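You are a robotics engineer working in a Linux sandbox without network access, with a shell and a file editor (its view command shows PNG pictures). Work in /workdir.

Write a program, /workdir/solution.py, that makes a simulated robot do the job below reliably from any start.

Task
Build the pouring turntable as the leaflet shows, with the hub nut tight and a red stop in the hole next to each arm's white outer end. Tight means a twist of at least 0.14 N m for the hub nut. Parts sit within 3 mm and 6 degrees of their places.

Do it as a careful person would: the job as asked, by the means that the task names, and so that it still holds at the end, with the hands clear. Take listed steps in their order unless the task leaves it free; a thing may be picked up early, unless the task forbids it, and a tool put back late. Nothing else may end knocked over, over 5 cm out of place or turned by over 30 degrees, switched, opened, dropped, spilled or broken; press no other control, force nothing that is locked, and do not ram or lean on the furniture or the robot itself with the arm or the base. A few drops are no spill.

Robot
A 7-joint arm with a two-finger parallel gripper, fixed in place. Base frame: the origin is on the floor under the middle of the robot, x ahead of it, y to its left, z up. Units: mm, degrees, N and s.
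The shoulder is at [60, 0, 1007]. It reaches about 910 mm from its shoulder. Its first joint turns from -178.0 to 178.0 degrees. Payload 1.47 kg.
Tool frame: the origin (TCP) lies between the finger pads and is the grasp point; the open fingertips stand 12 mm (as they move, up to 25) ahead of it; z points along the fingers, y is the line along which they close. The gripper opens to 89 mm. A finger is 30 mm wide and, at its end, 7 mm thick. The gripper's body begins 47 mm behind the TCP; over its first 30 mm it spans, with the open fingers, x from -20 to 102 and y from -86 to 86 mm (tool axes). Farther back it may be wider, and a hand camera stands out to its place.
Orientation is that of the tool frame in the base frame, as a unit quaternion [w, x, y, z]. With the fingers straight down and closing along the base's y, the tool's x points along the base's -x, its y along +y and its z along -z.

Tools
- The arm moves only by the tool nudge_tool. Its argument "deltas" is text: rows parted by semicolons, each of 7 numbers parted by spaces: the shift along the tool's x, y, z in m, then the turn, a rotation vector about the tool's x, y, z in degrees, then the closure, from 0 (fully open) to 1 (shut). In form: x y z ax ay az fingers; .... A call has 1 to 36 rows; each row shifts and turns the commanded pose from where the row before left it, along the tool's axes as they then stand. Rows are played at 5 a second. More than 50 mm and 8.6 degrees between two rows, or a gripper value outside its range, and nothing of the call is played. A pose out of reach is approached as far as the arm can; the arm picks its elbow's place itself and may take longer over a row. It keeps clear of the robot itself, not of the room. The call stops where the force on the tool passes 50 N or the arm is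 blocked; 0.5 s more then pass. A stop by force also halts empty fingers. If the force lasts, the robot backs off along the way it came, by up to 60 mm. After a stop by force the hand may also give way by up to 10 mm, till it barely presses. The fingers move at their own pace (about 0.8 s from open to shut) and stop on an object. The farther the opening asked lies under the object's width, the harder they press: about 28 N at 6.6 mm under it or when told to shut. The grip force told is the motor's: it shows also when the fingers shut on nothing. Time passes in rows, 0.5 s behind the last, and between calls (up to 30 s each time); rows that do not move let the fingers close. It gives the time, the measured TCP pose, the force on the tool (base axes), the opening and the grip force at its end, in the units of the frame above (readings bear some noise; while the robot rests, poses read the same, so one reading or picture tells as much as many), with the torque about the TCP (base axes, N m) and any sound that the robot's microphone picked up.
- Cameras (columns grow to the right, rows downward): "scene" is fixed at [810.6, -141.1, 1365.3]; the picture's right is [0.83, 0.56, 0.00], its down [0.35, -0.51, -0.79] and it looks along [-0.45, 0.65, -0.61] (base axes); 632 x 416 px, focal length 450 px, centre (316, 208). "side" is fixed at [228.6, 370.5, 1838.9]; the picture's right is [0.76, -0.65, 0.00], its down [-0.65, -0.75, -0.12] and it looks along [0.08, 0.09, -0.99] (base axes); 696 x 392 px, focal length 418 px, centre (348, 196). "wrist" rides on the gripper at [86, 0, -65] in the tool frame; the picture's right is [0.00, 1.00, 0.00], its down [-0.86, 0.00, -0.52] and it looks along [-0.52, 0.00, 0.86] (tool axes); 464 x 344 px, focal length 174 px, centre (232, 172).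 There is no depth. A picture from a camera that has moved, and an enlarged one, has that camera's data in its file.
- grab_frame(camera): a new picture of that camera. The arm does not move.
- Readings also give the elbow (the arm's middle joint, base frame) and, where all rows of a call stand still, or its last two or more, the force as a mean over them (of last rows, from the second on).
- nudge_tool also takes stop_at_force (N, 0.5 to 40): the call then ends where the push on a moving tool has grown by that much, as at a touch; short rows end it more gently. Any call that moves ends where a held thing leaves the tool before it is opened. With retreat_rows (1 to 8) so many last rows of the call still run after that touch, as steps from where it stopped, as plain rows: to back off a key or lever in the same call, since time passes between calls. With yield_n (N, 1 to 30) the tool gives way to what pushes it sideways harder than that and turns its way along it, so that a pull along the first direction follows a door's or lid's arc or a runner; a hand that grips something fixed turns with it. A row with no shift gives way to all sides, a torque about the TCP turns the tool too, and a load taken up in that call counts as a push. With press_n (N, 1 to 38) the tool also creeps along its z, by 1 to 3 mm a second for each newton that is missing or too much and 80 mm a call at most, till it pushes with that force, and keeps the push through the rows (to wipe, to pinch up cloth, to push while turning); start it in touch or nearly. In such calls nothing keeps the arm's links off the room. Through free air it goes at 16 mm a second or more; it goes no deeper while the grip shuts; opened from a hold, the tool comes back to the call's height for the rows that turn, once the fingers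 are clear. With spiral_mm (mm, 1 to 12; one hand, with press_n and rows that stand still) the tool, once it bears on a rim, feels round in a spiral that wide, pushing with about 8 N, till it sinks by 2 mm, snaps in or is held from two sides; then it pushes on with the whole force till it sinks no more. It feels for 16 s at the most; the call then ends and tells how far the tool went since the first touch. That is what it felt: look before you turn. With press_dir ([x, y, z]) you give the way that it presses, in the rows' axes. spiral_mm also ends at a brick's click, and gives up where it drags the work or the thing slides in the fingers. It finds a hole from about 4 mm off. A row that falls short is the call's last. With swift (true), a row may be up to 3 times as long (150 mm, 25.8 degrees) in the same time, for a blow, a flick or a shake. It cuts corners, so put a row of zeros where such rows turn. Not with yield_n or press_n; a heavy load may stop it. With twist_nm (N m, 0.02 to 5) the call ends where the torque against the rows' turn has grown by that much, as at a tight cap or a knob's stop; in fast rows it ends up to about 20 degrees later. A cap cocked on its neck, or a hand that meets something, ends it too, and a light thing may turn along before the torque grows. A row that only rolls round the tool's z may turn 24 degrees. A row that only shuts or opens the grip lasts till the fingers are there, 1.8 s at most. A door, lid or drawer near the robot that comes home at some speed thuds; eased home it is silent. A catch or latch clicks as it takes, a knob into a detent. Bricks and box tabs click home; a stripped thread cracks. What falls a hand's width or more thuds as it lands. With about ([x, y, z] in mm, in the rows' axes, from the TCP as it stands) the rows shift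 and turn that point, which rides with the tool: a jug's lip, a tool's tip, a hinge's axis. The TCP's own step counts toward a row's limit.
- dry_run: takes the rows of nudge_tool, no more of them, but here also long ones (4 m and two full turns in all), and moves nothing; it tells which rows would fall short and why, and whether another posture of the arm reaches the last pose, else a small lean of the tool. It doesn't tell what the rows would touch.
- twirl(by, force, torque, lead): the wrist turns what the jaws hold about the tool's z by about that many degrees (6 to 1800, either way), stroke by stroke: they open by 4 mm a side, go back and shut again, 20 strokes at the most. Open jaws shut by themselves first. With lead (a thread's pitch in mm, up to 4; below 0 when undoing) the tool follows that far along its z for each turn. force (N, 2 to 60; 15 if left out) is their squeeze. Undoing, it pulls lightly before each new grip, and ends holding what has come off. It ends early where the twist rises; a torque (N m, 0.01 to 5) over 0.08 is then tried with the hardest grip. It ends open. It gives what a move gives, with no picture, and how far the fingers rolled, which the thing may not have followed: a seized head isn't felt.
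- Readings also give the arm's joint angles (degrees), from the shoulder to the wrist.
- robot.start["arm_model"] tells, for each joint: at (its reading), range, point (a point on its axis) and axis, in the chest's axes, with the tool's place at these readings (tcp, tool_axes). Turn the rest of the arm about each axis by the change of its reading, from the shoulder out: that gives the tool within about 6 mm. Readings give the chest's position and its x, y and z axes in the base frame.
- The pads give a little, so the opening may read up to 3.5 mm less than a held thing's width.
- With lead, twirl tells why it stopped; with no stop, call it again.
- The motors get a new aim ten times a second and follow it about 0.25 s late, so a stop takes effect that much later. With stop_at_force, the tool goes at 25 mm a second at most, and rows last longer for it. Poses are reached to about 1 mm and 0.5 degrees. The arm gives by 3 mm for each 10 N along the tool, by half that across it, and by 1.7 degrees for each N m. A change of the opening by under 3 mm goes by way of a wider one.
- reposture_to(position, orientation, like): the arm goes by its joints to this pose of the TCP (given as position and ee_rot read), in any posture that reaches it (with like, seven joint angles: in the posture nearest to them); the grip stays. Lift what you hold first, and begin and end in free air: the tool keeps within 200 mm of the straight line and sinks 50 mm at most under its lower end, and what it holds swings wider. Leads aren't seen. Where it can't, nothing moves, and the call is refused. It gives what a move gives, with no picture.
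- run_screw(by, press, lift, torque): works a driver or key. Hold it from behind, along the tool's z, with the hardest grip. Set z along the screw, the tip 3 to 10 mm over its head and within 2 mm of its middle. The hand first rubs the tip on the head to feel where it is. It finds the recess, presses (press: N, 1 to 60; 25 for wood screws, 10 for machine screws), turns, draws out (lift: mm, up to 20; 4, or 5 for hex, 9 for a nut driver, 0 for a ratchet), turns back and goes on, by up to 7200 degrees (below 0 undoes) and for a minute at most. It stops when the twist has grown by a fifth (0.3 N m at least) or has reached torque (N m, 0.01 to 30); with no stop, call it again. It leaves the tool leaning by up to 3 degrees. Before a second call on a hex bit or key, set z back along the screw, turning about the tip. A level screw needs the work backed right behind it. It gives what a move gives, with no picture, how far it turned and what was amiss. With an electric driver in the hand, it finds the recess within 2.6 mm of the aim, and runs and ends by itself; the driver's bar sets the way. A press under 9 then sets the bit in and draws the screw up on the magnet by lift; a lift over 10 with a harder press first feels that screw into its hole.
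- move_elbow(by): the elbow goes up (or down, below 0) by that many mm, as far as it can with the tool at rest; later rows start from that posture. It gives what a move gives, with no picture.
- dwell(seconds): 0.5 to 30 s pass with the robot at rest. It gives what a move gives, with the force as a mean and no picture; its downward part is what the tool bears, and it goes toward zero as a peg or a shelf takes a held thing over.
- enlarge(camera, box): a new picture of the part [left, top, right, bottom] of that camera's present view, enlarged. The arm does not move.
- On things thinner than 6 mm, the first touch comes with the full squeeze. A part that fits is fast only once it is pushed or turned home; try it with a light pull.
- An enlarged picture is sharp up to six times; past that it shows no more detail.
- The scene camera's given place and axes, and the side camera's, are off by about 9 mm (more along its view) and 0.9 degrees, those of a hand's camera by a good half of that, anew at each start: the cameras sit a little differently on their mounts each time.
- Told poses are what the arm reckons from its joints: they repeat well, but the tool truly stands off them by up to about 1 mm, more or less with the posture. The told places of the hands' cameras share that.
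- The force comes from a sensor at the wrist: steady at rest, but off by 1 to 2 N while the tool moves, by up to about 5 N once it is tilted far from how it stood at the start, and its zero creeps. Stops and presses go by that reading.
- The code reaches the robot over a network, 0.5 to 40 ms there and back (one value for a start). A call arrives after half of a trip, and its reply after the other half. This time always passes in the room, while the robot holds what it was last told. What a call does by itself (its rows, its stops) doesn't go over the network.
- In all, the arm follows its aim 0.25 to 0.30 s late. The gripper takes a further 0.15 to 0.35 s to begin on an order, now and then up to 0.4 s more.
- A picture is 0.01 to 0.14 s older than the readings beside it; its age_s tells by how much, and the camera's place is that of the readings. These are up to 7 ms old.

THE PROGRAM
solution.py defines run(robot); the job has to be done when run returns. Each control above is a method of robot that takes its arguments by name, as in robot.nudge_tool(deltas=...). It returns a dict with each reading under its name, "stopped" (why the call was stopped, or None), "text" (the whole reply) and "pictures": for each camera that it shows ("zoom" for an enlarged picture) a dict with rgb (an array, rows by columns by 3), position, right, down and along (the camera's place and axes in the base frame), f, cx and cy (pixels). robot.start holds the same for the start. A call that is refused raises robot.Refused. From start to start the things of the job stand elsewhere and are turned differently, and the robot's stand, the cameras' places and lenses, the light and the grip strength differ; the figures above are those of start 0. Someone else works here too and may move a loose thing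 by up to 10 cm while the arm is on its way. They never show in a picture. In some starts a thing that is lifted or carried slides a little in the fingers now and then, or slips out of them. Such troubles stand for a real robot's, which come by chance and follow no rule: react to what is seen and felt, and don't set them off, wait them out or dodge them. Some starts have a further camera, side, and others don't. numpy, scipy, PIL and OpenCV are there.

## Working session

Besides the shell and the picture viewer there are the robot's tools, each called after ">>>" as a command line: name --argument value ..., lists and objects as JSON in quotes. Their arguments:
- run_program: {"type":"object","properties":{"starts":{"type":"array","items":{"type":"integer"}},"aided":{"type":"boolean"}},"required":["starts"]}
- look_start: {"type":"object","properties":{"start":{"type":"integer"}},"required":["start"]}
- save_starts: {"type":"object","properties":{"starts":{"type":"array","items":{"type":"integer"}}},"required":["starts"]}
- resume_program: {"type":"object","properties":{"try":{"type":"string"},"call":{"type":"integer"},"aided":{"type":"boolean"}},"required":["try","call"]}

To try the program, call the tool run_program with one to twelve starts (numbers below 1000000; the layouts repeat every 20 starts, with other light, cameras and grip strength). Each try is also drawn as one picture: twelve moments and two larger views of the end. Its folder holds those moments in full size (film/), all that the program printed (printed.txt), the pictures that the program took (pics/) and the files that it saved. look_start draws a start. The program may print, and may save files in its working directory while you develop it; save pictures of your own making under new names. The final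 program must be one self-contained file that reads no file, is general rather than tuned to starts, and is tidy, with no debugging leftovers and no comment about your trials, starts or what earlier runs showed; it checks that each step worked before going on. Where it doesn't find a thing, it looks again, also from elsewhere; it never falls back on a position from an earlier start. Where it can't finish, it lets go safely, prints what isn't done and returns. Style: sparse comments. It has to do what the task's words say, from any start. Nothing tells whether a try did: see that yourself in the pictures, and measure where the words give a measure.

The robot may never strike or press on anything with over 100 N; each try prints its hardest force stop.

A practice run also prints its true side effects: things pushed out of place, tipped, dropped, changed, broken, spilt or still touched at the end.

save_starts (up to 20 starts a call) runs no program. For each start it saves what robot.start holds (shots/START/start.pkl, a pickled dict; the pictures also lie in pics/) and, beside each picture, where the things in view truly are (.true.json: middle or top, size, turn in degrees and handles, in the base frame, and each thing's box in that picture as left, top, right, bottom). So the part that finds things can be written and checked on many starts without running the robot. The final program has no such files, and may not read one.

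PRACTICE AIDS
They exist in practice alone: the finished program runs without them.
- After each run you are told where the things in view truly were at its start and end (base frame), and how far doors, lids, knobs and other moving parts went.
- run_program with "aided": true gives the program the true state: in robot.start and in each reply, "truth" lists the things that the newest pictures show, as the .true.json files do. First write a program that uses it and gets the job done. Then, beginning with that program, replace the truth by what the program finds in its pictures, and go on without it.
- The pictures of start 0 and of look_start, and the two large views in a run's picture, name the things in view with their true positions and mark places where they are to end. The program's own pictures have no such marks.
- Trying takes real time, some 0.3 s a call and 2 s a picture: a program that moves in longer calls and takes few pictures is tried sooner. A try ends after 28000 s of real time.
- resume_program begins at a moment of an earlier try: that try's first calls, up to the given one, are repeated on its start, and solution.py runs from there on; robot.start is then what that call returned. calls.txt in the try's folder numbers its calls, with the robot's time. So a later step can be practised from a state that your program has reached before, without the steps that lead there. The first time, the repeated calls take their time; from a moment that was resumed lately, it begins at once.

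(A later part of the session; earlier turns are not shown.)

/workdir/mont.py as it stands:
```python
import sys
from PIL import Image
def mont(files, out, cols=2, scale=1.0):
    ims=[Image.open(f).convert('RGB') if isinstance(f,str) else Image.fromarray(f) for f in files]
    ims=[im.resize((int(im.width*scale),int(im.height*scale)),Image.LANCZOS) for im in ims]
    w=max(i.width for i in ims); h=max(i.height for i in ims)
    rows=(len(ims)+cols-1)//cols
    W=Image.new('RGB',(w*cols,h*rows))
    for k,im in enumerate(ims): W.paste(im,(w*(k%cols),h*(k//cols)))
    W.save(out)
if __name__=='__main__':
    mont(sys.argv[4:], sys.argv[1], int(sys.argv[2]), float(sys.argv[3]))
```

View /tmp/a.png

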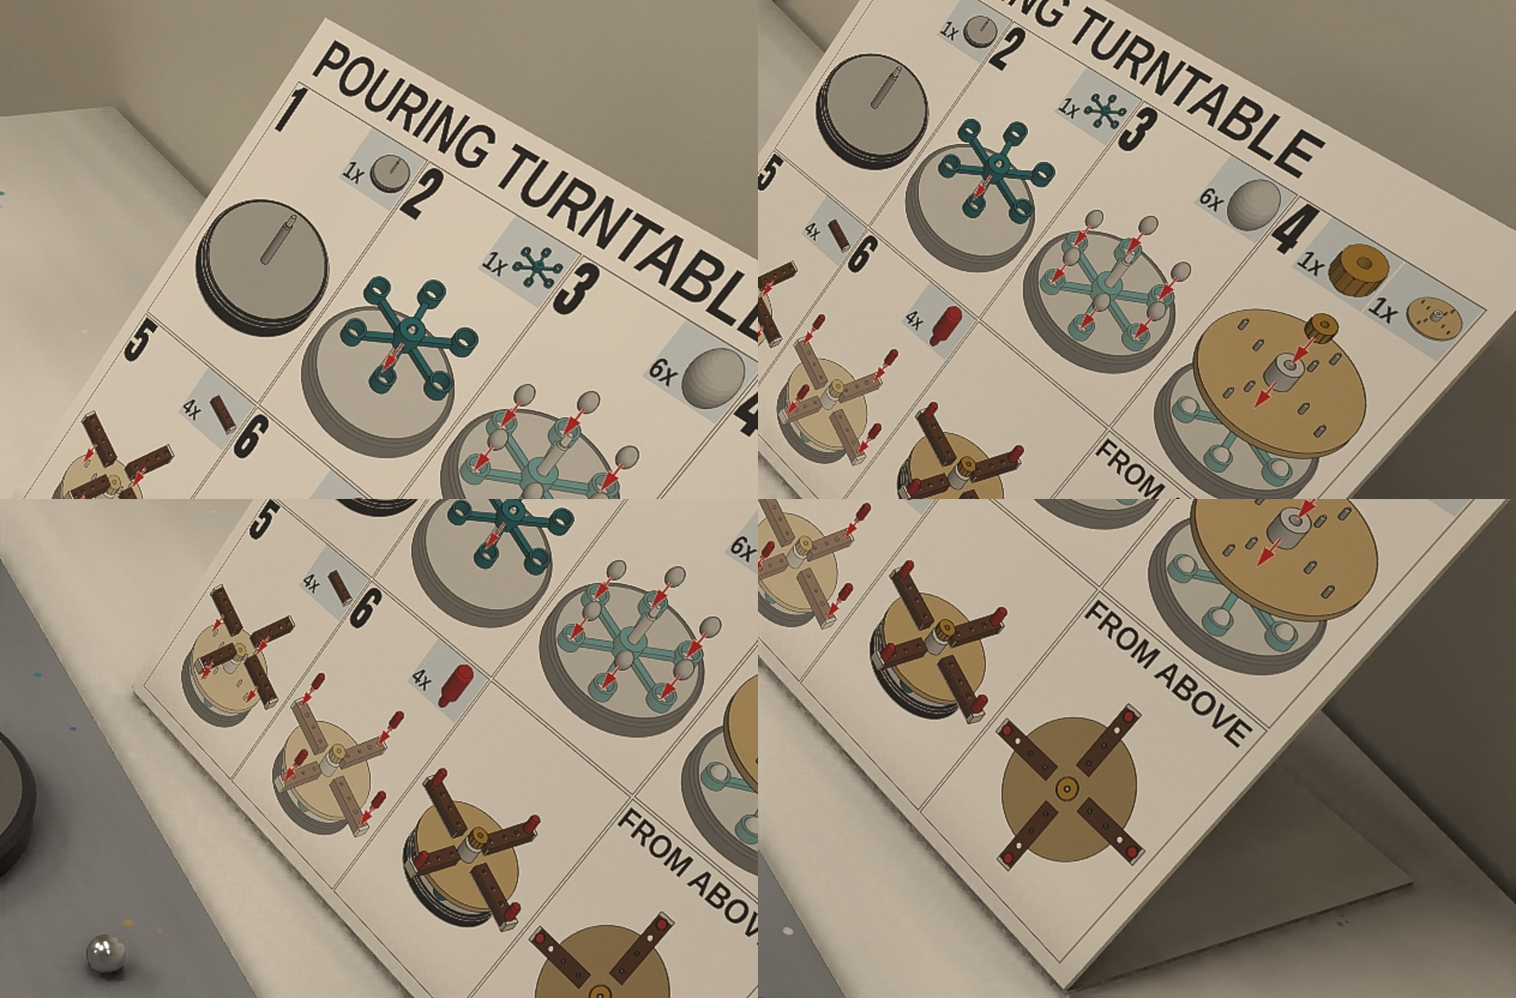

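View /tmp/b.png

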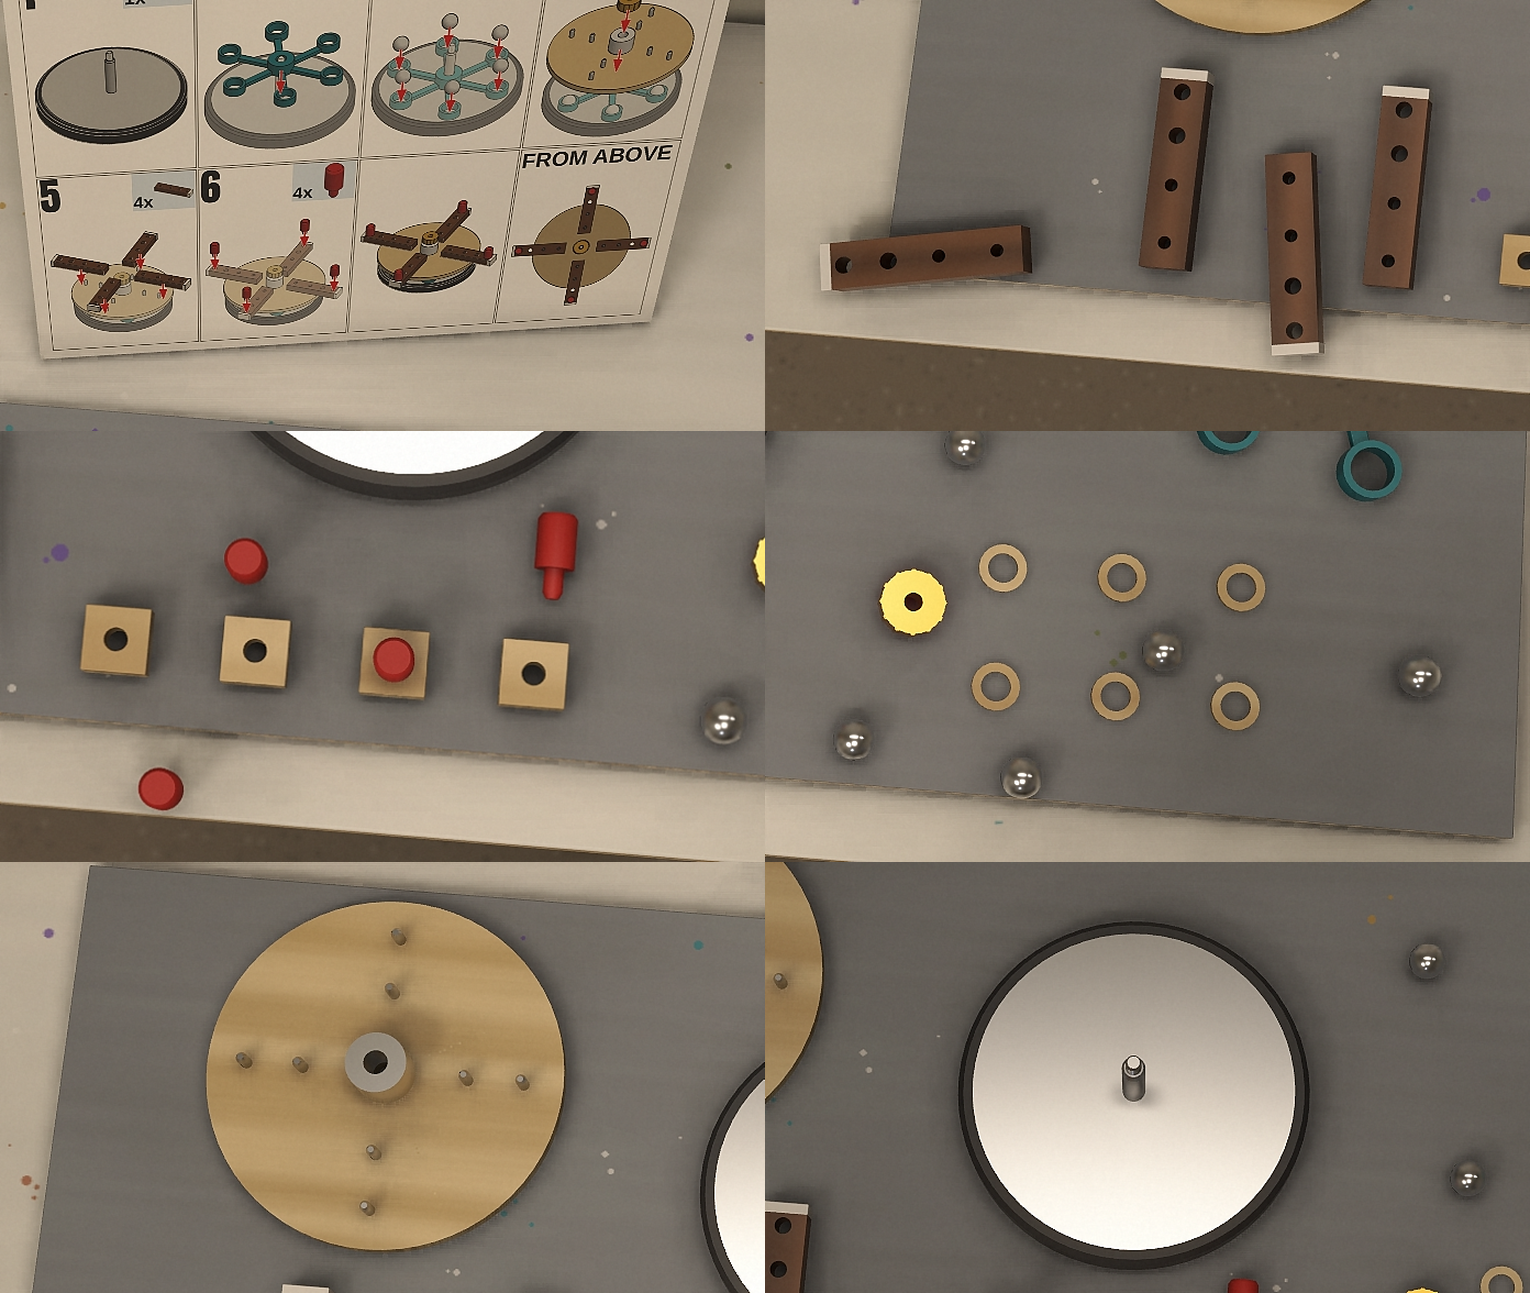

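View /tmp/c.png

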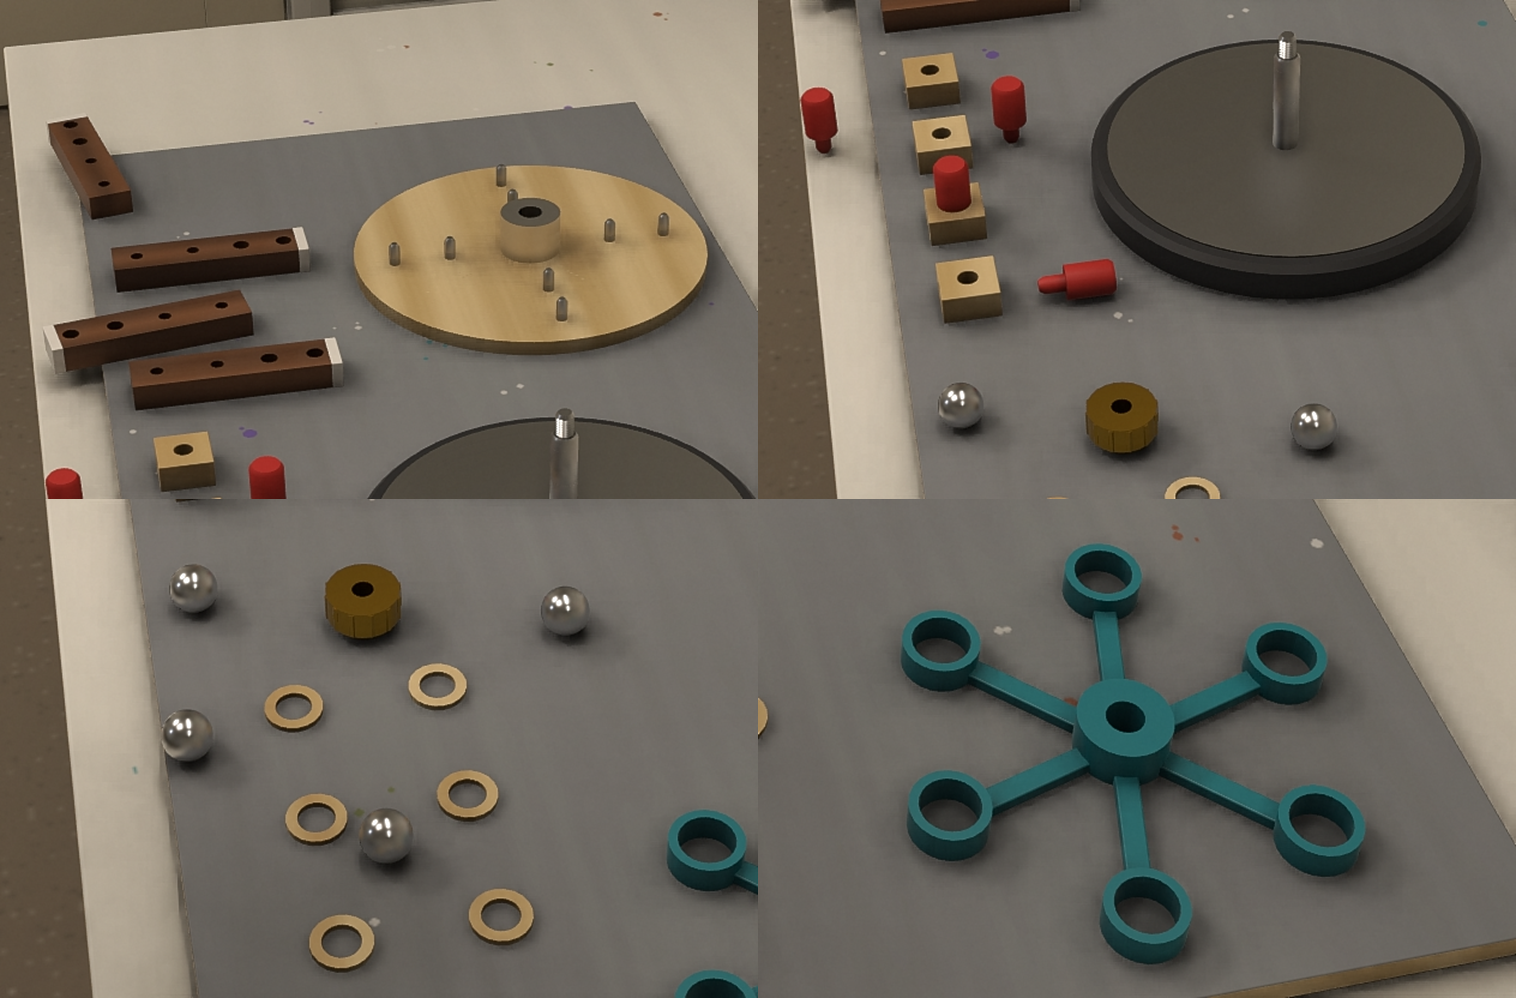

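```bash
cd /workdir && python3 - <<'EOF'
import json,pickle,glob
import numpy as np
for i in range(20):
    d=pickle.load(open(f'shots/{i}/start.pkl','rb'))
    T={}
    for f in glob.glob(f'shots/{i}/pics/*.true.json'):
        for t in json.load(open(f))['things']:
            T[(t['name'],tuple(t['centre']))]=t
    print('==',i,d['position'],d['ee_rot'],list(d['pictures']),'chest',d['chest position'], 'scene',d['pictures']['scene']['position'], d['pictures']['wrist']['f'])
    for k in sorted(T):
        t=T[k]
        if t['name']=='steel ball': print('  ball',[int(v) for v in t['centre']],end='')
    print()
    for k in sorted(T):
        t=T[k]
        if t['name']!='steel ball': print('  ',t['name'][-7:],[int(v) for v in t['centre']],int(t['yaw']),t['tilt'],end=';')
    print()
EOF
```

```text
== 0 [355.0, 122.0, 982.5] [-0.002, 0.001, 1.0, 0.0] ['scene', 'wrist', 'side'] chest [-0.1, -0.0, 1006.9] scene [ 810.6 -141.1 1365.3] 173.6
  ball [365, 342, 750]  ball [411, 280, 750]  ball [493, 412, 750]  ball [499, 282, 750]  ball [554, 513, 750]  ball [580, 197, 750]
   ll cage [662, 341, 749] 61 0;   as stop [179, 465, 747] -103 0;   as stop [262, 511, 758] 12 0;   as stop [281, 443, 760] -45 0;   as stop [357, 434, 749] 135 90;   ble arm [-34, 724, 748] 145 0;   ble arm [94, 677, 748] 45 0;   ble arm [113, 602, 748] -127 0;   ble arm [176, 595, 748] 45 0;   platter [233, 778, 756] -45 0;
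== 1 [61.5, 387.6, 1079.2] [0.0, -0.001, 1.0, 0.0] ['scene', 'wrist', 'side'] chest [-0.1, 0.2, 1007.0] scene [ 647.6 -320.5 1466.8] 173.6
  ball [416, 359, 750]  ball [522, 140, 739]  ball [539, 364, 750]  ball [542, 209, 750]  ball [594, 385, 750]  ball [619, 419, 750]
   ll cage [735, 276, 749] 9 0;   as stop [228, 422, 747] -54 0;   as stop [276, 368, 747] 47 0;   as stop [349, 302, 747] -15 0;   as stop [353, 342, 758] 130 0;   ble arm [82, 683, 748] 43 0;   ble arm [206, 565, 748] 45 0;   ble arm [242, 646, 748] -49 0;   ble arm [247, 524, 748] 45 0;   platter [334, 735, 756] -132 0;
== 2 [61.1, 379.8, 1087.2] [0.001, 0.0, 1.0, -0.001] ['scene', 'wrist', 'side'] chest [-0.0, -0.0, 1007.1] scene [ 519.1 -259.7 1345.8] 173.6
  ball [251, 374, 750]  ball [277, 246, 739]  ball [413, 108, 739]  ball [414, 227, 750]  ball [432, 397, 750]  ball [459, 197, 750]
   ll cage [508, 313, 749] -46 0;   as stop [141, 378, 747] -131 0;   as stop [163, 511, 758] -9 0;   as stop [184, 366, 758] 79 0;   as stop [193, 326, 747] 131 0;   ble arm [-86, 639, 748] 114 0;   ble arm [16, 590, 748] -148 0;   ble arm [64, 565, 748] 45 0;   ble arm [105, 524, 748] 45 0;   platter [139, 743, 756] -49 0;
== 3 [450.1, 286.9, 1007.2] [0.0, -0.001, 1.0, 0.0] ['scene', 'wrist', 'side'] chest [-0.0, 0.2, 1007.0] scene [ 434.8  573.7 1799.9] 173.6
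  ball [283, 485, 750]  ball [560, 133, 750]  ball [563, 551, 750]  ball [568, 262, 750]  ball [595, 187, 750]  ball [648, 214, 750]
   ll cage [636, 412, 749] 167 0;   as stop [242, 451, 758] 80 0;   as stop [298, 580, 758] 140 0;   as stop [316, 408, 760] -45 0;   as stop [370, 406, 758] 160 0;   ble arm [59, 692, 748] -2 0;   ble arm [129, 641, 748] 45 0;   ble arm [170, 600, 748] 45 0;   ble arm [211, 559, 748] 45 0;   platter [269, 743, 756] -45 0;
== 4 [269.9, 398.0, 1048.5] [0.0, 0.0, 1.0, 0.0] ['scene', 'wrist', 'side'] chest [0.1, 0.1, 1007.0] scene [ 769.9 -286.5 1414.7] 173.6
  ball [356, 295, 750]  ball [433, 143, 739]  ball [469, 156, 750]  ball [491, 129, 750]  ball [518, 545, 750]  ball [627, 154, 750]
   ll cage [575, 350, 749] -144 0;   as stop [203, 417, 758] -24 0;   as stop [240, 379, 758] 37 0;   as stop [259, 329, 747] -161 0;   as stop [314, 361, 758] 3 0;   ble arm [36, 682, 748] 137 0;   ble arm [94, 606, 748] 45 0;   ble arm [135, 565, 748] 45 0;   ble arm [176, 524, 748] 45 0;   platter [189, 766, 756] 142 0;
== 5 [74.5, 442.5, 1082.3] [0.0, -0.002, 1.0, 0.0] ['scene', 'wrist', 'side'] chest [0.1, -0.3, 1007.0] scene [ 356.8 -133.3 1595.7] 173.6
  ball [237, 547, 750]  ball [298, 383, 750]  ball [380, 269, 739]  ball [532, 554, 750]  ball [563, 391, 750]  ball [568, 268, 750]
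   ll cage [644, 373, 749] 34 0;   as stop [170, 511, 758] 163 0;   as stop [213, 617, 758] -43 0;   as stop [243, 412, 747] -17 0;   as stop [254, 509, 758] -114 0;   ble arm [-21, 740, 748] 33 0;   ble arm [59, 712, 748] 45 0;   ble arm [82, 652, 748] -154 0;   ble arm [141, 630, 748] 45 0;   platter [213, 819, 756] -36 0;
== 6 [466.2, 33.5, 990.9] [0.0, 0.001, 1.0, 0.001] ['scene', 'wrist', 'side'] chest [-0.1, -0.0, 1007.0] scene [ 794.6 -206.4 1475.9] 173.6
  ball [400, 320, 739]  ball [428, 426, 750]  ball [502, 289, 750]  ball [681, 162, 750]  ball [691, 273, 750]  ball [738, 243, 750]
   ll cage [713, 427, 749] -69 0;   as stop [267, 461, 747] -12 0;   as stop [343, 375, 747] -33 0;   as stop [365, 419, 758] -114 0;   as stop [426, 369, 760] -45 0;   ble arm [159, 682, 748] 45 0;   ble arm [200, 641, 748] 45 0;   ble arm [241, 600, 748] 45 0;   ble arm [282, 559, 748] 45 0;   platter [328, 765, 756] -46 0;
== 7 [254.9, 371.9, 1070.5] [-0.001, -0.001, 1.0, 0.0] ['scene', 'wrist', 'side'] chest [0.1, 0.0, 1006.9] scene [ 785.5 -341.2 1382.7] 173.6
  ball [378, 330, 750]  ball [463, 311, 750]  ball [467, 260, 750]  ball [512, 150, 750]  ball [537, 180, 750]  ball [563, 369, 750]
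   ll cage [699, 240, 749] -155 0;   as stop [266, 426, 758] -154 0;   as stop [316, 337, 760] -45 0;   as stop [319, 384, 758] -28 0;   as stop [360, 261, 758] 22 0;   ble arm [7, 574, 737] -44 0;   ble arm [129, 571, 748] 45 0;   ble arm [170, 530, 748] 45 0;   ble arm [211, 489, 748] 45 0;   platter [245, 726, 756] 28 0;
== 8 [81.8, 378.6, 1068.6] [0.0, 0.0, 1.0, -0.001] ['scene', 'wrist', 'side'] chest [0.0, -0.2, 1007.1] scene [ 854.5 -537.4 1554.9] 173.6
  ball [522, 316, 750]  ball [583, 381, 750]  ball [604, 109, 739]  ball [696, 229, 750]  ball [699, 163, 750]  ball [708, 419, 750]
   ll cage [795, 342, 749] -34 0;   as stop [341, 501, 758] 60 0;   as stop [355, 554, 758] 137 0;   as stop [367, 375, 747] -62 0;   as stop [426, 369, 760] -45 0;   ble arm [104, 722, 748] 19 0;   ble arm [200, 641, 748] 45 0;   ble arm [241, 600, 748] 45 0;   ble arm [282, 559, 748] 45 0;   platter [339, 743, 756] -45 0;
== 9 [375.8, 379.2, 1076.1] [0.0, -0.001, 1.0, -0.001] ['scene', 'wrist', 'side'] chest [-0.1, -0.1, 1007.0] scene [ 430.7 -161.  1567.9] 173.6
  ball [281, 235, 739]  ball [389, 132, 739]  ball [441, 267, 750]  ball [533, 93, 750]  ball [559, 156, 750]  ball [560, 431, 750]
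   ll cage [605, 272, 749] -45 0;   as stop [247, 385, 758] 28 0;   as stop [278, 515, 758] 142 0;   as stop [297, 336, 749] -97 90;   as stop [337, 293, 758] 120 0;   ble arm [20, 604, 748] 77 0;   ble arm [94, 535, 748] 45 0;   ble arm [110, 470, 748] -129 0;   ble arm [176, 453, 748] 45 0;   platter [233, 636, 756] -45 0;
== 10 [319.0, 368.7, 1018.9] [0.001, -0.002, 1.0, 0.0] ['scene', 'wrist', 'side'] chest [0.2, -0.1, 1007.2] scene [ 448.3 -355.7 1468.2] 173.6
  ball [330, 250, 739]  ball [433, 324, 750]  ball [461, 257, 750]  ball [509, 539, 750]  ball [514, 76, 739]  ball [541, 114, 750]
   ll cage [641, 284, 749] -138 0;   as stop [223, 388, 758] 94 0;   as stop [257, 518, 758] -135 0;   as stop [295, 388, 758] -161 0;   as stop [332, 376, 758] -25 0;   ble arm [13, 700, 748] -99 0;   ble arm [94, 606, 748] 45 0;   ble arm [135, 565, 748] 45 0;   ble arm [176, 524, 748] 45 0;   platter [205, 800, 756] 138 0;
== 11 [442.8, 241.4, 1056.1] [0.0, 0.0, 1.0, 0.0] ['scene', 'wrist', 'side'] chest [0.1, 0.0, 1007.1] scene [ 153.4  304.4 1831.6] 173.6
  ball [271, 252, 739]  ball [399, 186, 750]  ball [472, 467, 750]  ball [488, 120, 750]  ball [503, 228, 750]  ball [521, 187, 750]
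   ll cage [566, 356, 749] 62 0;   as stop [57, 451, 747] -22 0;   as stop [156, 510, 749] -58 90;   as stop [187, 314, 747] 4 0;   as stop [211, 419, 758] -152 0;   ble arm [-84, 647, 748] 111 0;   ble arm [23, 606, 748] 45 0;   ble arm [64, 565, 748] 45 0;   ble arm [105, 524, 748] 45 0;   platter [168, 740, 756] 139 0;
== 12 [252.4, 428.3, 992.2] [0.0, -0.001, 1.0, 0.0] ['scene', 'wrist', 'side'] chest [0.1, 0.0, 1007.1] scene [-524.5  522.6 1361.2] 173.6
  ball [246, 342, 739]  ball [388, 381, 750]  ball [457, 249, 750]  ball [506, 321, 750]  ball [524, 168, 750]  ball [582, 223, 750]
   ll cage [655, 368, 749] 21 0;   as stop [137, 437, 747] 78 0;   as stop [187, 387, 747] -120 0;   as stop [257, 380, 754] -131 51;   as stop [314, 364, 758] 54 0;   ble arm [-32, 684, 748] 166 0;   ble arm [59, 641, 748] 45 0;   ble arm [100, 600, 748] 45 0;   ble arm [135, 520, 748] 44 0;   platter [198, 743, 756] -45 0;
== 13 [474.5, 71.3, 1002.8] [0.001, -0.001, 1.0, -0.002] ['scene', 'wrist', 'side'] chest [0.1, -0.0, 1007.1] scene [ 301.7 -479.5 1188.9] 173.6
  ball [393, 198, 739]  ball [426, 297, 750]  ball [538, 134, 750]  ball [548, 209, 750]  ball [570, 95, 750]  ball [648, 209, 750]
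   ll cage [617, 369, 749] -5 0;   as stop [242, 412, 760] -45 0;   as stop [277, 570, 758] -51 0;   as stop [286, 409, 758] 59 0;   as stop [292, 322, 758] -41 0;   ble arm [-23, 684, 748] 39 0;   ble arm [83, 596, 748] -137 0;   ble arm [135, 565, 748] 45 0;   ble arm [176, 524, 748] 45 0;   platter [233, 707, 756] -45 0;
== 14 [451.8, 101.8, 987.3] [0.0, 0.001, 1.0, 0.0] ['scene', 'wrist', 'side'] chest [-0.1, 0.1, 1007.0] scene [ 632.  -121.7 1586.2] 173.6
  ball [341, 640, 750]  ball [529, 222, 750]  ball [626, 165, 750]  ball [633, 474, 750]  ball [653, 228, 750]  ball [671, 287, 750]
   ll cage [748, 378, 749] 130 0;   as stop [298, 417, 747] 174 0;   as stop [312, 482, 760] -45 0;   as stop [314, 535, 758] 109 0;   as stop [386, 447, 758] -91 0;   ble arm [67, 726, 748] -37 0;   ble arm [165, 677, 748] 45 0;   ble arm [206, 636, 748] 45 0;   ble arm [247, 595, 748] 45 0;   platter [304, 778, 756] -45 0;
== 15 [154.1, 340.2, 1008.7] [0.0, 0.0, 1.0, 0.0] ['scene', 'wrist', 'side'] chest [-0.0, -0.2, 1007.2] scene [ 664.8 -203.7 1497.2] 173.6
  ball [499, 158, 739]  ball [530, 359, 750]  ball [547, 167, 750]  ball [558, 93, 739]  ball [634, 225, 750]  ball [639, 485, 750]
   ll cage [712, 313, 749] 119 0;   as stop [237, 419, 747] -160 0;   as stop [318, 465, 758] 77 0;   as stop [364, 346, 754] -1 51;   as stop [372, 397, 758] -94 0;   ble arm [55, 716, 747] -51 11;   ble arm [119, 599, 748] 27 0;   ble arm [206, 565, 748] 45 0;   ble arm [210, 506, 748] 45 0;   platter [254, 757, 756] -41 0;
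== 16 [432.3, 176.1, 989.1] [-0.001, 0.0, 1.0, 0.0] ['scene', 'wrist', 'side'] chest [-0.1, 0.1, 1006.8] scene [-694.8  671.9 1705. ] 173.6
  ball [284, 238, 739]  ball [365, 366, 750]  ball [396, 248, 750]  ball [406, 406, 750]  ball [436, 101, 750]  ball [469, 241, 750]
   ll cage [589, 312, 749] 144 0;   as stop [124, 391, 747] 151 0;   as stop [192, 544, 758] 68 0;   as stop [223, 347, 758] -163 0;   as stop [291, 347, 758] -60 0;   ble arm [-87, 677, 748] -114 0;   ble arm [23, 606, 748] 45 0;   ble arm [64, 565, 748] 45 0;   ble arm [105, 524, 748] 45 0;   platter [162, 707, 756] -45 0;
== 17 [469.8, 35.6, 1043.5] [-0.001, 0.001, 1.0, -0.001] ['scene', 'wrist', 'side'] chest [0.0, -0.1, 1007.0] scene [-224.3  417.4 1683.2] 173.6
  ball [453, 217, 750]  ball [479, 104, 739]  ball [497, 394, 750]  ball [510, 141, 750]  ball [547, 521, 750]  ball [612, 153, 750]
   ll cage [691, 312, 749] -80 0;   as stop [191, 475, 758] -118 0;   as stop [264, 444, 758] 28 0;   as stop [315, 265, 747] 150 0;   as stop [324, 377, 758] 126 0;   ble arm [53, 647, 748] 45 0;   ble arm [94, 606, 748] 45 0;   ble arm [135, 565, 748] 45 0;   ble arm [176, 524, 748] 45 0;   platter [200, 747, 756] -44 0;
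== 18 [436.4, 307.3, 1007.2] [0.0, 0.0, 1.0, -0.001] ['scene', 'wrist', 'side'] chest [-0.0, 0.0, 1007.1] scene [-105.3  384.4 2115.2] 173.6
  ball [310, 326, 750]  ball [363, 186, 750]  ball [363, 250, 750]  ball [399, 101, 739]  ball [411, 199, 750]  ball [568, 113, 750]
   ll cage [584, 327, 749] -87 0;   as stop [186, 439, 758] -156 0;   as stop [194, 332, 747] -107 0;   as stop [284, 298, 760] -45 0;   as stop [286, 366, 749] 136 90;   ble arm [30, 722, 748] 79 0;   ble arm [59, 571, 748] 45 0;   ble arm [100, 530, 748] 45 0;   ble arm [141, 489, 748] 45 0;   platter [266, 665, 756] 44 0;
== 19 [403.9, 326.6, 1078.3] [-0.001, -0.001, 1.0, -0.001] ['scene', 'wrist', 'side'] chest [-0.0, 0.1, 1006.9] scene [ 384.2 -261.8 1530.9] 173.6
  ball [366, 224, 750]  ball [368, 153, 739]  ball [451, 379, 750]  ball [462, 82, 750]  ball [518, 204, 750]  ball [559, 144, 750]
   ll cage [660, 308, 749] -31 0;   as stop [184, 321, 747] -46 0;   as stop [223, 404, 758] 0 0;   as stop [231, 517, 758] -107 0;   as stop [255, 288, 758] -37 0;   ble arm [-52, 655, 748] 49 0;   ble arm [8, 548, 748] -178 0;   ble arm [100, 530, 748] 45 0;   ble arm [141, 489, 748] 45 0;   platter [202, 707, 756] 39 0;
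```

```bash
cd /workdir && python3 mont.py /tmp/a.png 3 1.0 shots/{1,2,3,4,5,6,7,8,9}/pics/000_scene.png; python3 mont.py /tmp/b.png 3 1.0 shots/{10,11,12,13,14,15,16,17,18,19}/pics/000_scene.png
```

```text
(no output)
```

View /tmp/a.png

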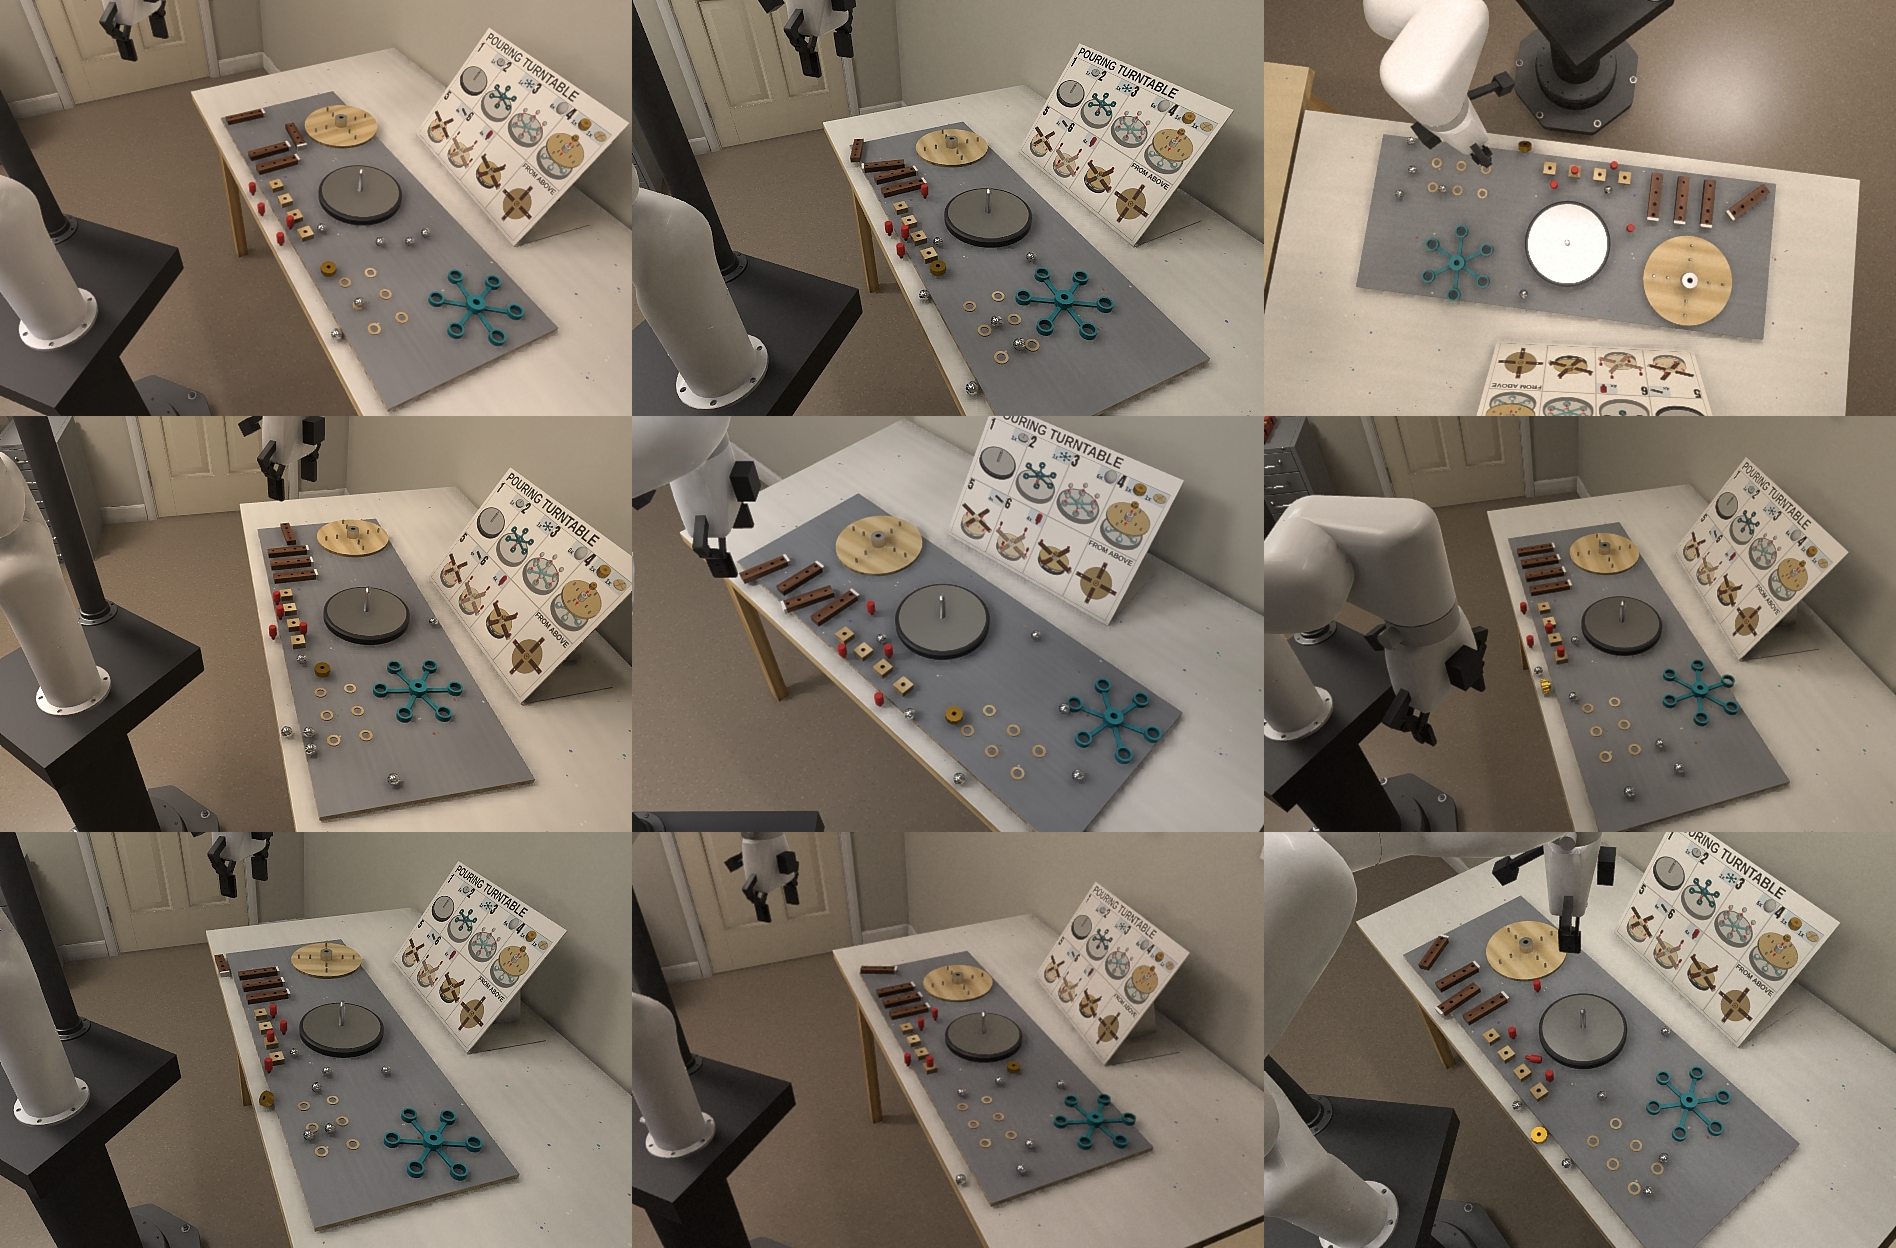

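View /tmp/b.png

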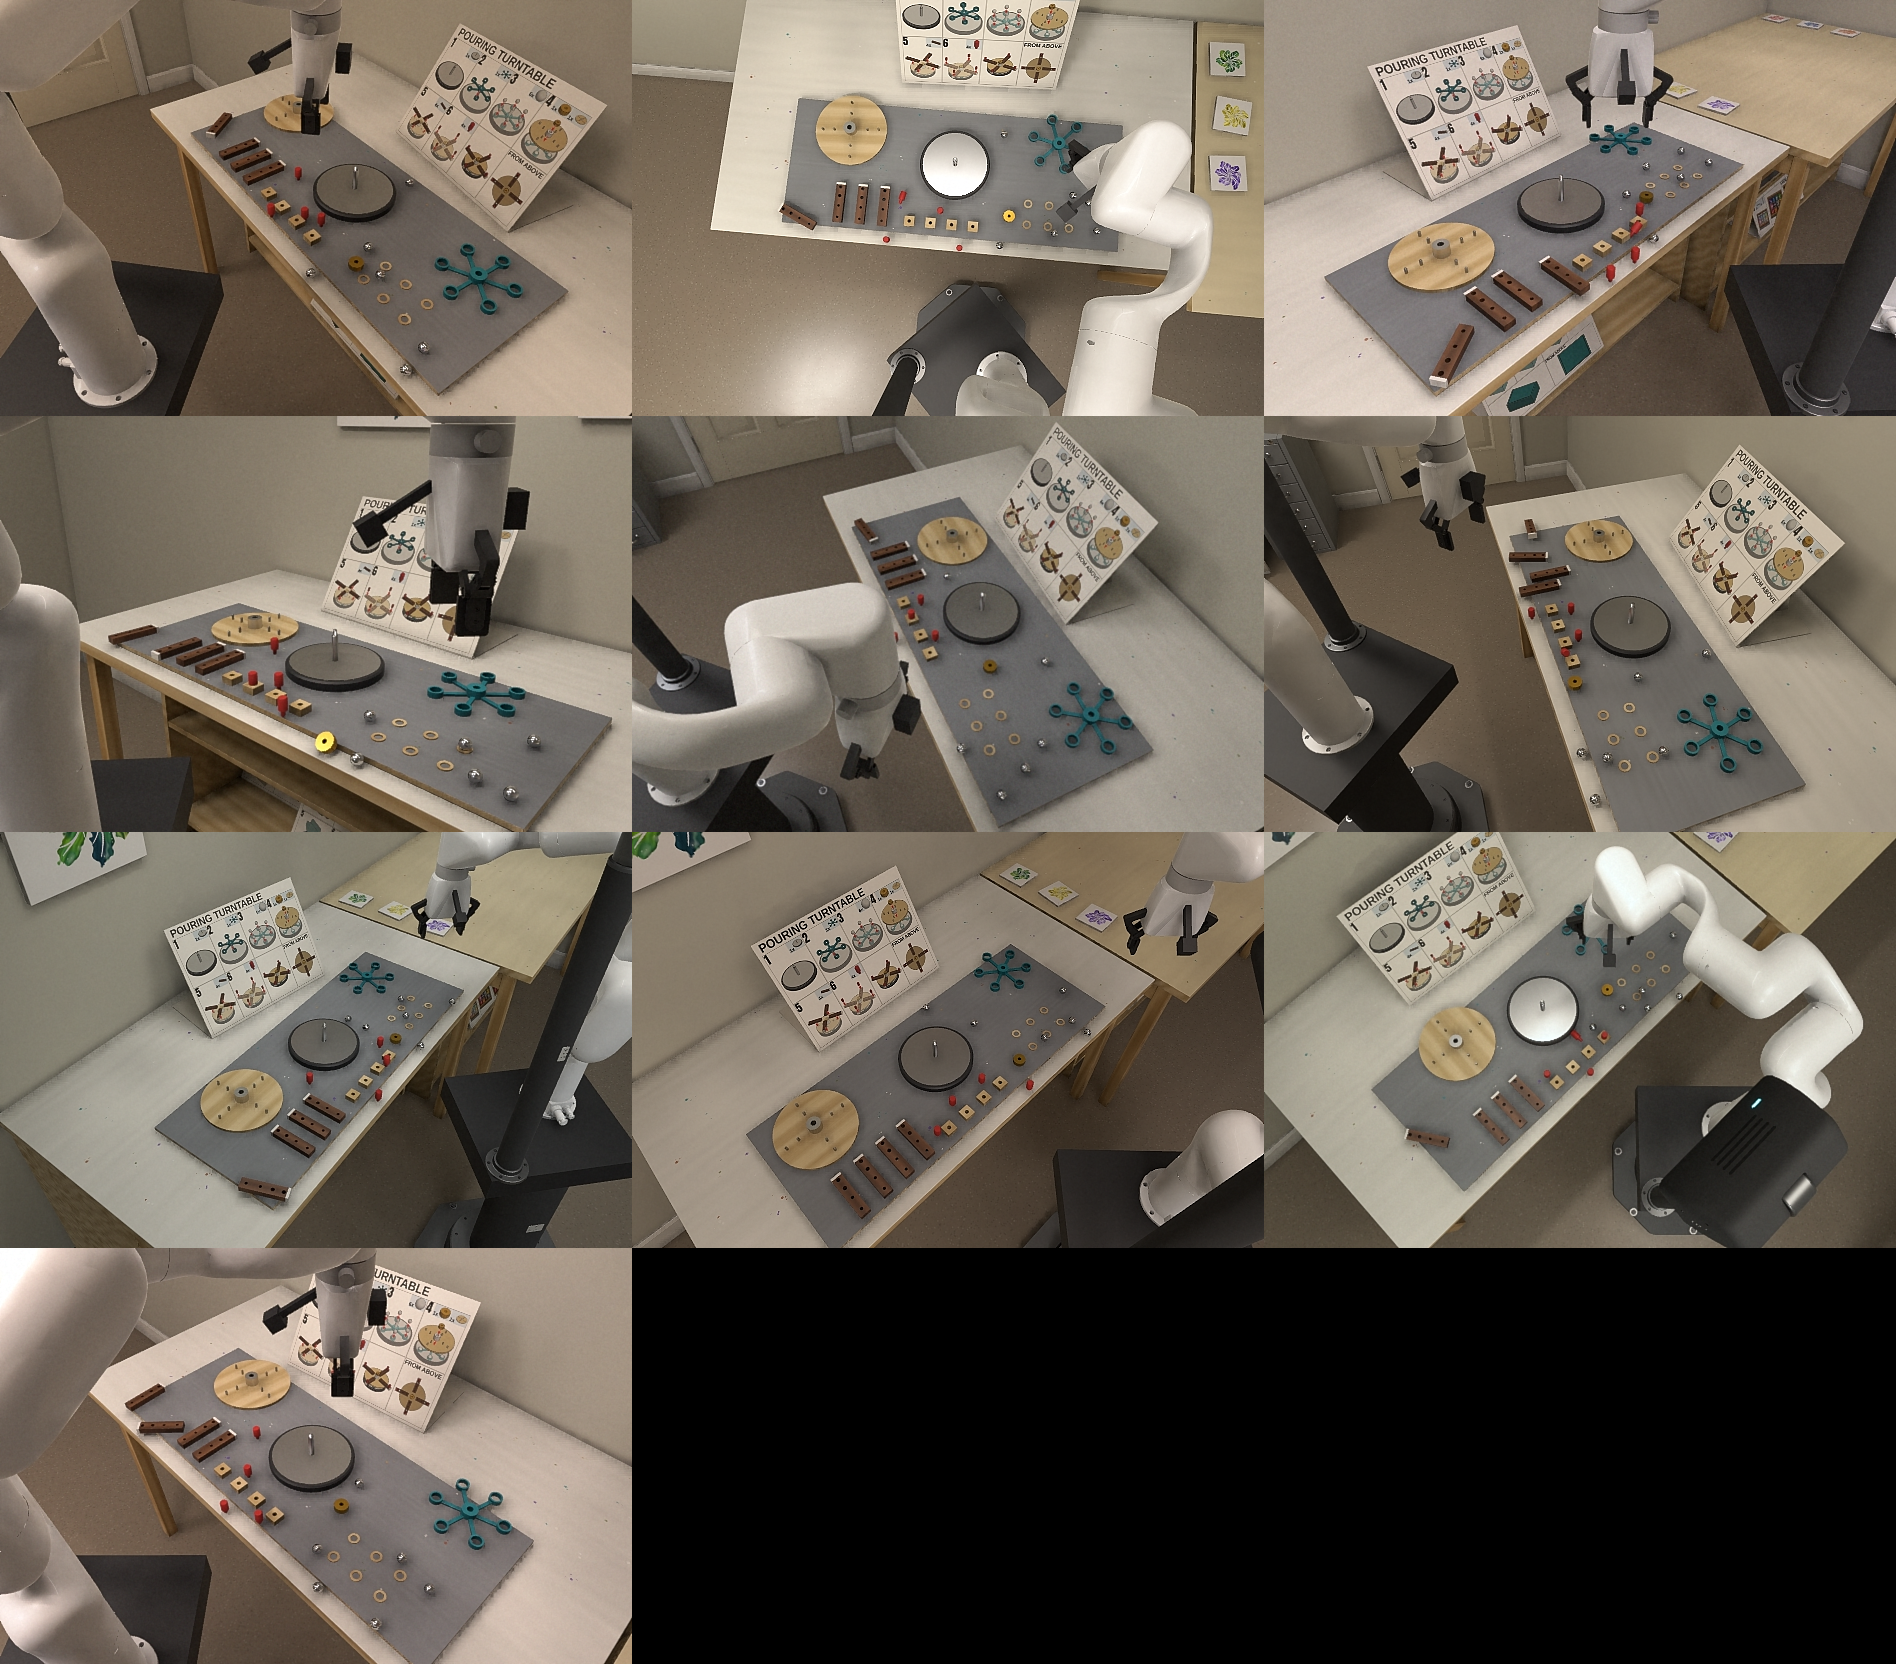

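```bash
cd /workdir && python3 - <<'EOF'
import pickle
import numpy as np
for i in range(20):
    d=pickle.load(open(f'shots/{i}/start.pkl','rb'))
    print(i, d['joint angles'])
    for c in ['scene','side']:
        p=d['pictures'][c]
        print('    ',c,p['position'],np.round(p['along'],2),p['f'],p['rgb'].shape)
p=d['pictures']['wrist']; print({k:v for k,v in p.items() if k!='rgb'})
EOF
```

```text
0 [55.4, -34.7, -27.7, 141.9, -16.2, 70.5, -142.3]
     scene [ 810.6 -141.1 1365.3] [-0.44  0.65 -0.61] 449.8 (416, 632, 3)
     side [ 228.6  370.5 1838.9] [ 0.08  0.09 -0.99] 418.5 (392, 696, 3)
1 [88.2, -17.6, 1.3, 116.5, 0.4, 81.2, -90.7]
     scene [ 647.6 -320.5 1466.8] [-0.25  0.7  -0.67] 484.6 (416, 632, 3)
     side [ 232.   363.8 1844.9] [ 0.21  0.08 -0.97] 500.6 (392, 696, 3)
2 [88.2, -18.9, 1.4, 116.3, 0.3, 82.7, -90.5]
     scene [ 519.1 -259.7 1345.8] [-0.29  0.74 -0.61] 453.9 (416, 632, 3)
     side [ 288.1  187.1 1764.8] [ 0.    0.26 -0.97] 429.9 (392, 696, 3)
3 [31.8, 1.5, 4.6, 108.5, -0.1, 70.0, -143.7]
     scene [ 434.8  573.7 1799.9] [-0.08 -0.1  -0.99] 491.6 (416, 632, 3)
     side [-478.2  533.4 1834.2] [ 0.64 -0.05 -0.77] 538.5 (392, 696, 3)
4 [61.4, -5.7, 0.8, 109.9, 0.1, 75.9, -117.9]
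     scene [ 769.9 -286.5 1414.7] [-0.44  0.65 -0.62] 511.6 (416, 632, 3)
     side [ 167.7   93.3 2205.5] [ 0.09  0.19 -0.98] 538.5 (392, 696, 3)
5 [86.6, -6.9, 1.4, 105.6, 0.2, 81.4, -92.2]
     scene [ 356.8 -133.3 1595.7] [ 0.01  0.65 -0.76] 571.5 (416, 632, 3)
     side [  76.1  298.6 2164.9] [ 0.18  0.15 -0.97] 538.5 (392, 696, 3)
6 [85.6, -40.2, -65.0, 123.9, -36.6, 78.4, -144.5]
     scene [ 794.6 -206.4 1475.9] [-0.35  0.64 -0.69] 469.3 (416, 632, 3)
     side [ 321.7  145.8 1797.5] [ 0.13  0.35 -0.93] 486.7 (392, 696, 3)
7 [61.0, -11.5, 1.1, 112.2, 0.3, 79.4, -118.0]
     scene [ 785.5 -341.2 1382.7] [-0.4  0.7 -0.6] 495.1 (416, 632, 3)
     side [ 630.   436.8 1851.7] [-0.25 -0.01 -0.97] 472.8 (392, 696, 3)
8 [85.5, -19.3, 1.0, 119.7, 0.3, 79.7, -93.6]
     scene [ 854.5 -537.4 1554.9] [-0.31  0.75 -0.58] 571.5 (416, 632, 3)
     side [ 280.4  199.1 1780.6] [ 0.2   0.25 -0.95] 447.1 (392, 696, 3)
9 [49.2, 2.9, 1.1, 95.6, -0.1, 81.5, -129.8]
     scene [ 430.7 -161.  1567.9] [-0.06  0.56 -0.82] 482.4 (416, 632, 3)
     side [ -49.2  401.1 2079. ] [ 0.26  0.02 -0.96] 509.3 (392, 696, 3)
10 [54.4, -5.3, 0.5, 114.3, 0.0, 71.0, -125.3]
     scene [ 448.3 -355.7 1468.2] [-0.12  0.73 -0.67] 497.3 (416, 632, 3)
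     side [ 138.    29.5 2170.9] [ 0.11  0.25 -0.96] 527.0 (392, 696, 3)
11 [32.2, -5.2, 0.0, 108.2, 0.0, 77.1, -147.8]
     scene [ 153.4  304.4 1831.6] [ 0.08  0.09 -0.99] 424.0 (416, 632, 3)
     side [-566.7  451.6 1404.4] [ 0.81  0.07 -0.59] 472.9 (392, 696, 3)
12 [64.0, -0.9, 1.8, 113.8, 0.0, 67.1, -114.3]
     scene [-524.5  522.6 1361.2] [ 0.82 -0.03 -0.57] 506.4 (416, 632, 3)
     side [  76.5  218.3 1780. ] [ 0.2   0.22 -0.95] 422.1 (392, 696, 3)
13 [91.8, -36.3, -66.3, 120.3, -33.9, 78.4, -142.1]
     scene [ 301.7 -479.5 1188.9] [ 0.06  0.93 -0.36] 571.5 (416, 632, 3)
     side [ 156.9  336.  1862.3] [ 0.14  0.02 -0.99] 402.2 (392, 696, 3)
14 [94.2, -39.7, -64.4, 125.0, -36.2, 77.6, -134.9]
     scene [ 632.  -121.7 1586.2] [-0.2   0.57 -0.79] 453.9 (416, 632, 3)
     side [ 194.8  330.9 1832.5] [ 0.2   0.12 -0.97] 451.1 (392, 696, 3)
15 [74.3, -24.1, 0.2, 133.5, 0.0, 70.7, -105.5]
     scene [ 664.8 -203.7 1497.2] [-0.3   0.61 -0.74] 444.7 (416, 632, 3)
     side [ 404.4  -64.4 2087.6] [ 0.02  0.38 -0.93] 538.5 (392, 696, 3)
16 [70.0, -15.8, -40.9, 125.5, -11.1, 67.1, -145.3]
     scene [-694.8  671.9 1705. ] [ 0.72 -0.12 -0.68] 555.5 (416, 632, 3)
     side [  67.5  184.2 1764. ] [ 0.22  0.3  -0.93] 525.7 (392, 696, 3)
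17 [86.9, -38.8, -61.7, 115.9, -33.6, 85.9, -145.6]
     scene [-224.3  417.4 1683.2] [ 0.57  0.02 -0.82] 454.4 (416, 632, 3)
     side [ 355.1  202.9 1844.8] [-0.02  0.23 -0.97] 443.0 (392, 696, 3)
18 [34.9, 1.8, 4.4, 108.2, -0.3, 70.1, -140.6]
     scene [-105.3  384.4 2115.2] [ 0.28 -0.   -0.96] 571.5 (416, 632, 3)
     side [ 380.9  735.3 1765.5] [-0.1  -0.34 -0.93] 380.7 (392, 696, 3)
19 [43.1, -0.8, 0.4, 99.5, 0.0, 81.4, -136.5]
     scene [ 384.2 -261.8 1530.9] [-0.01  0.67 -0.75] 492.0 (416, 632, 3)
     side [-158.5  361.  2100.5] [ 0.32  0.06 -0.95] 538.5 (392, 696, 3)
{'position': array([ 318.3,  326. , 1143.7]), 'right': array([-6.e-04,  1.e+00, -7.e-04]), 'down': array([0.8568, 0.0009, 0.5157]), 'along': array([ 5.157e-01, -3.000e-04, -8.568e-01]), 'f': 173.6, 'cx': 232.0, 'cy': 172.0, 'age_s': 0.025}
```

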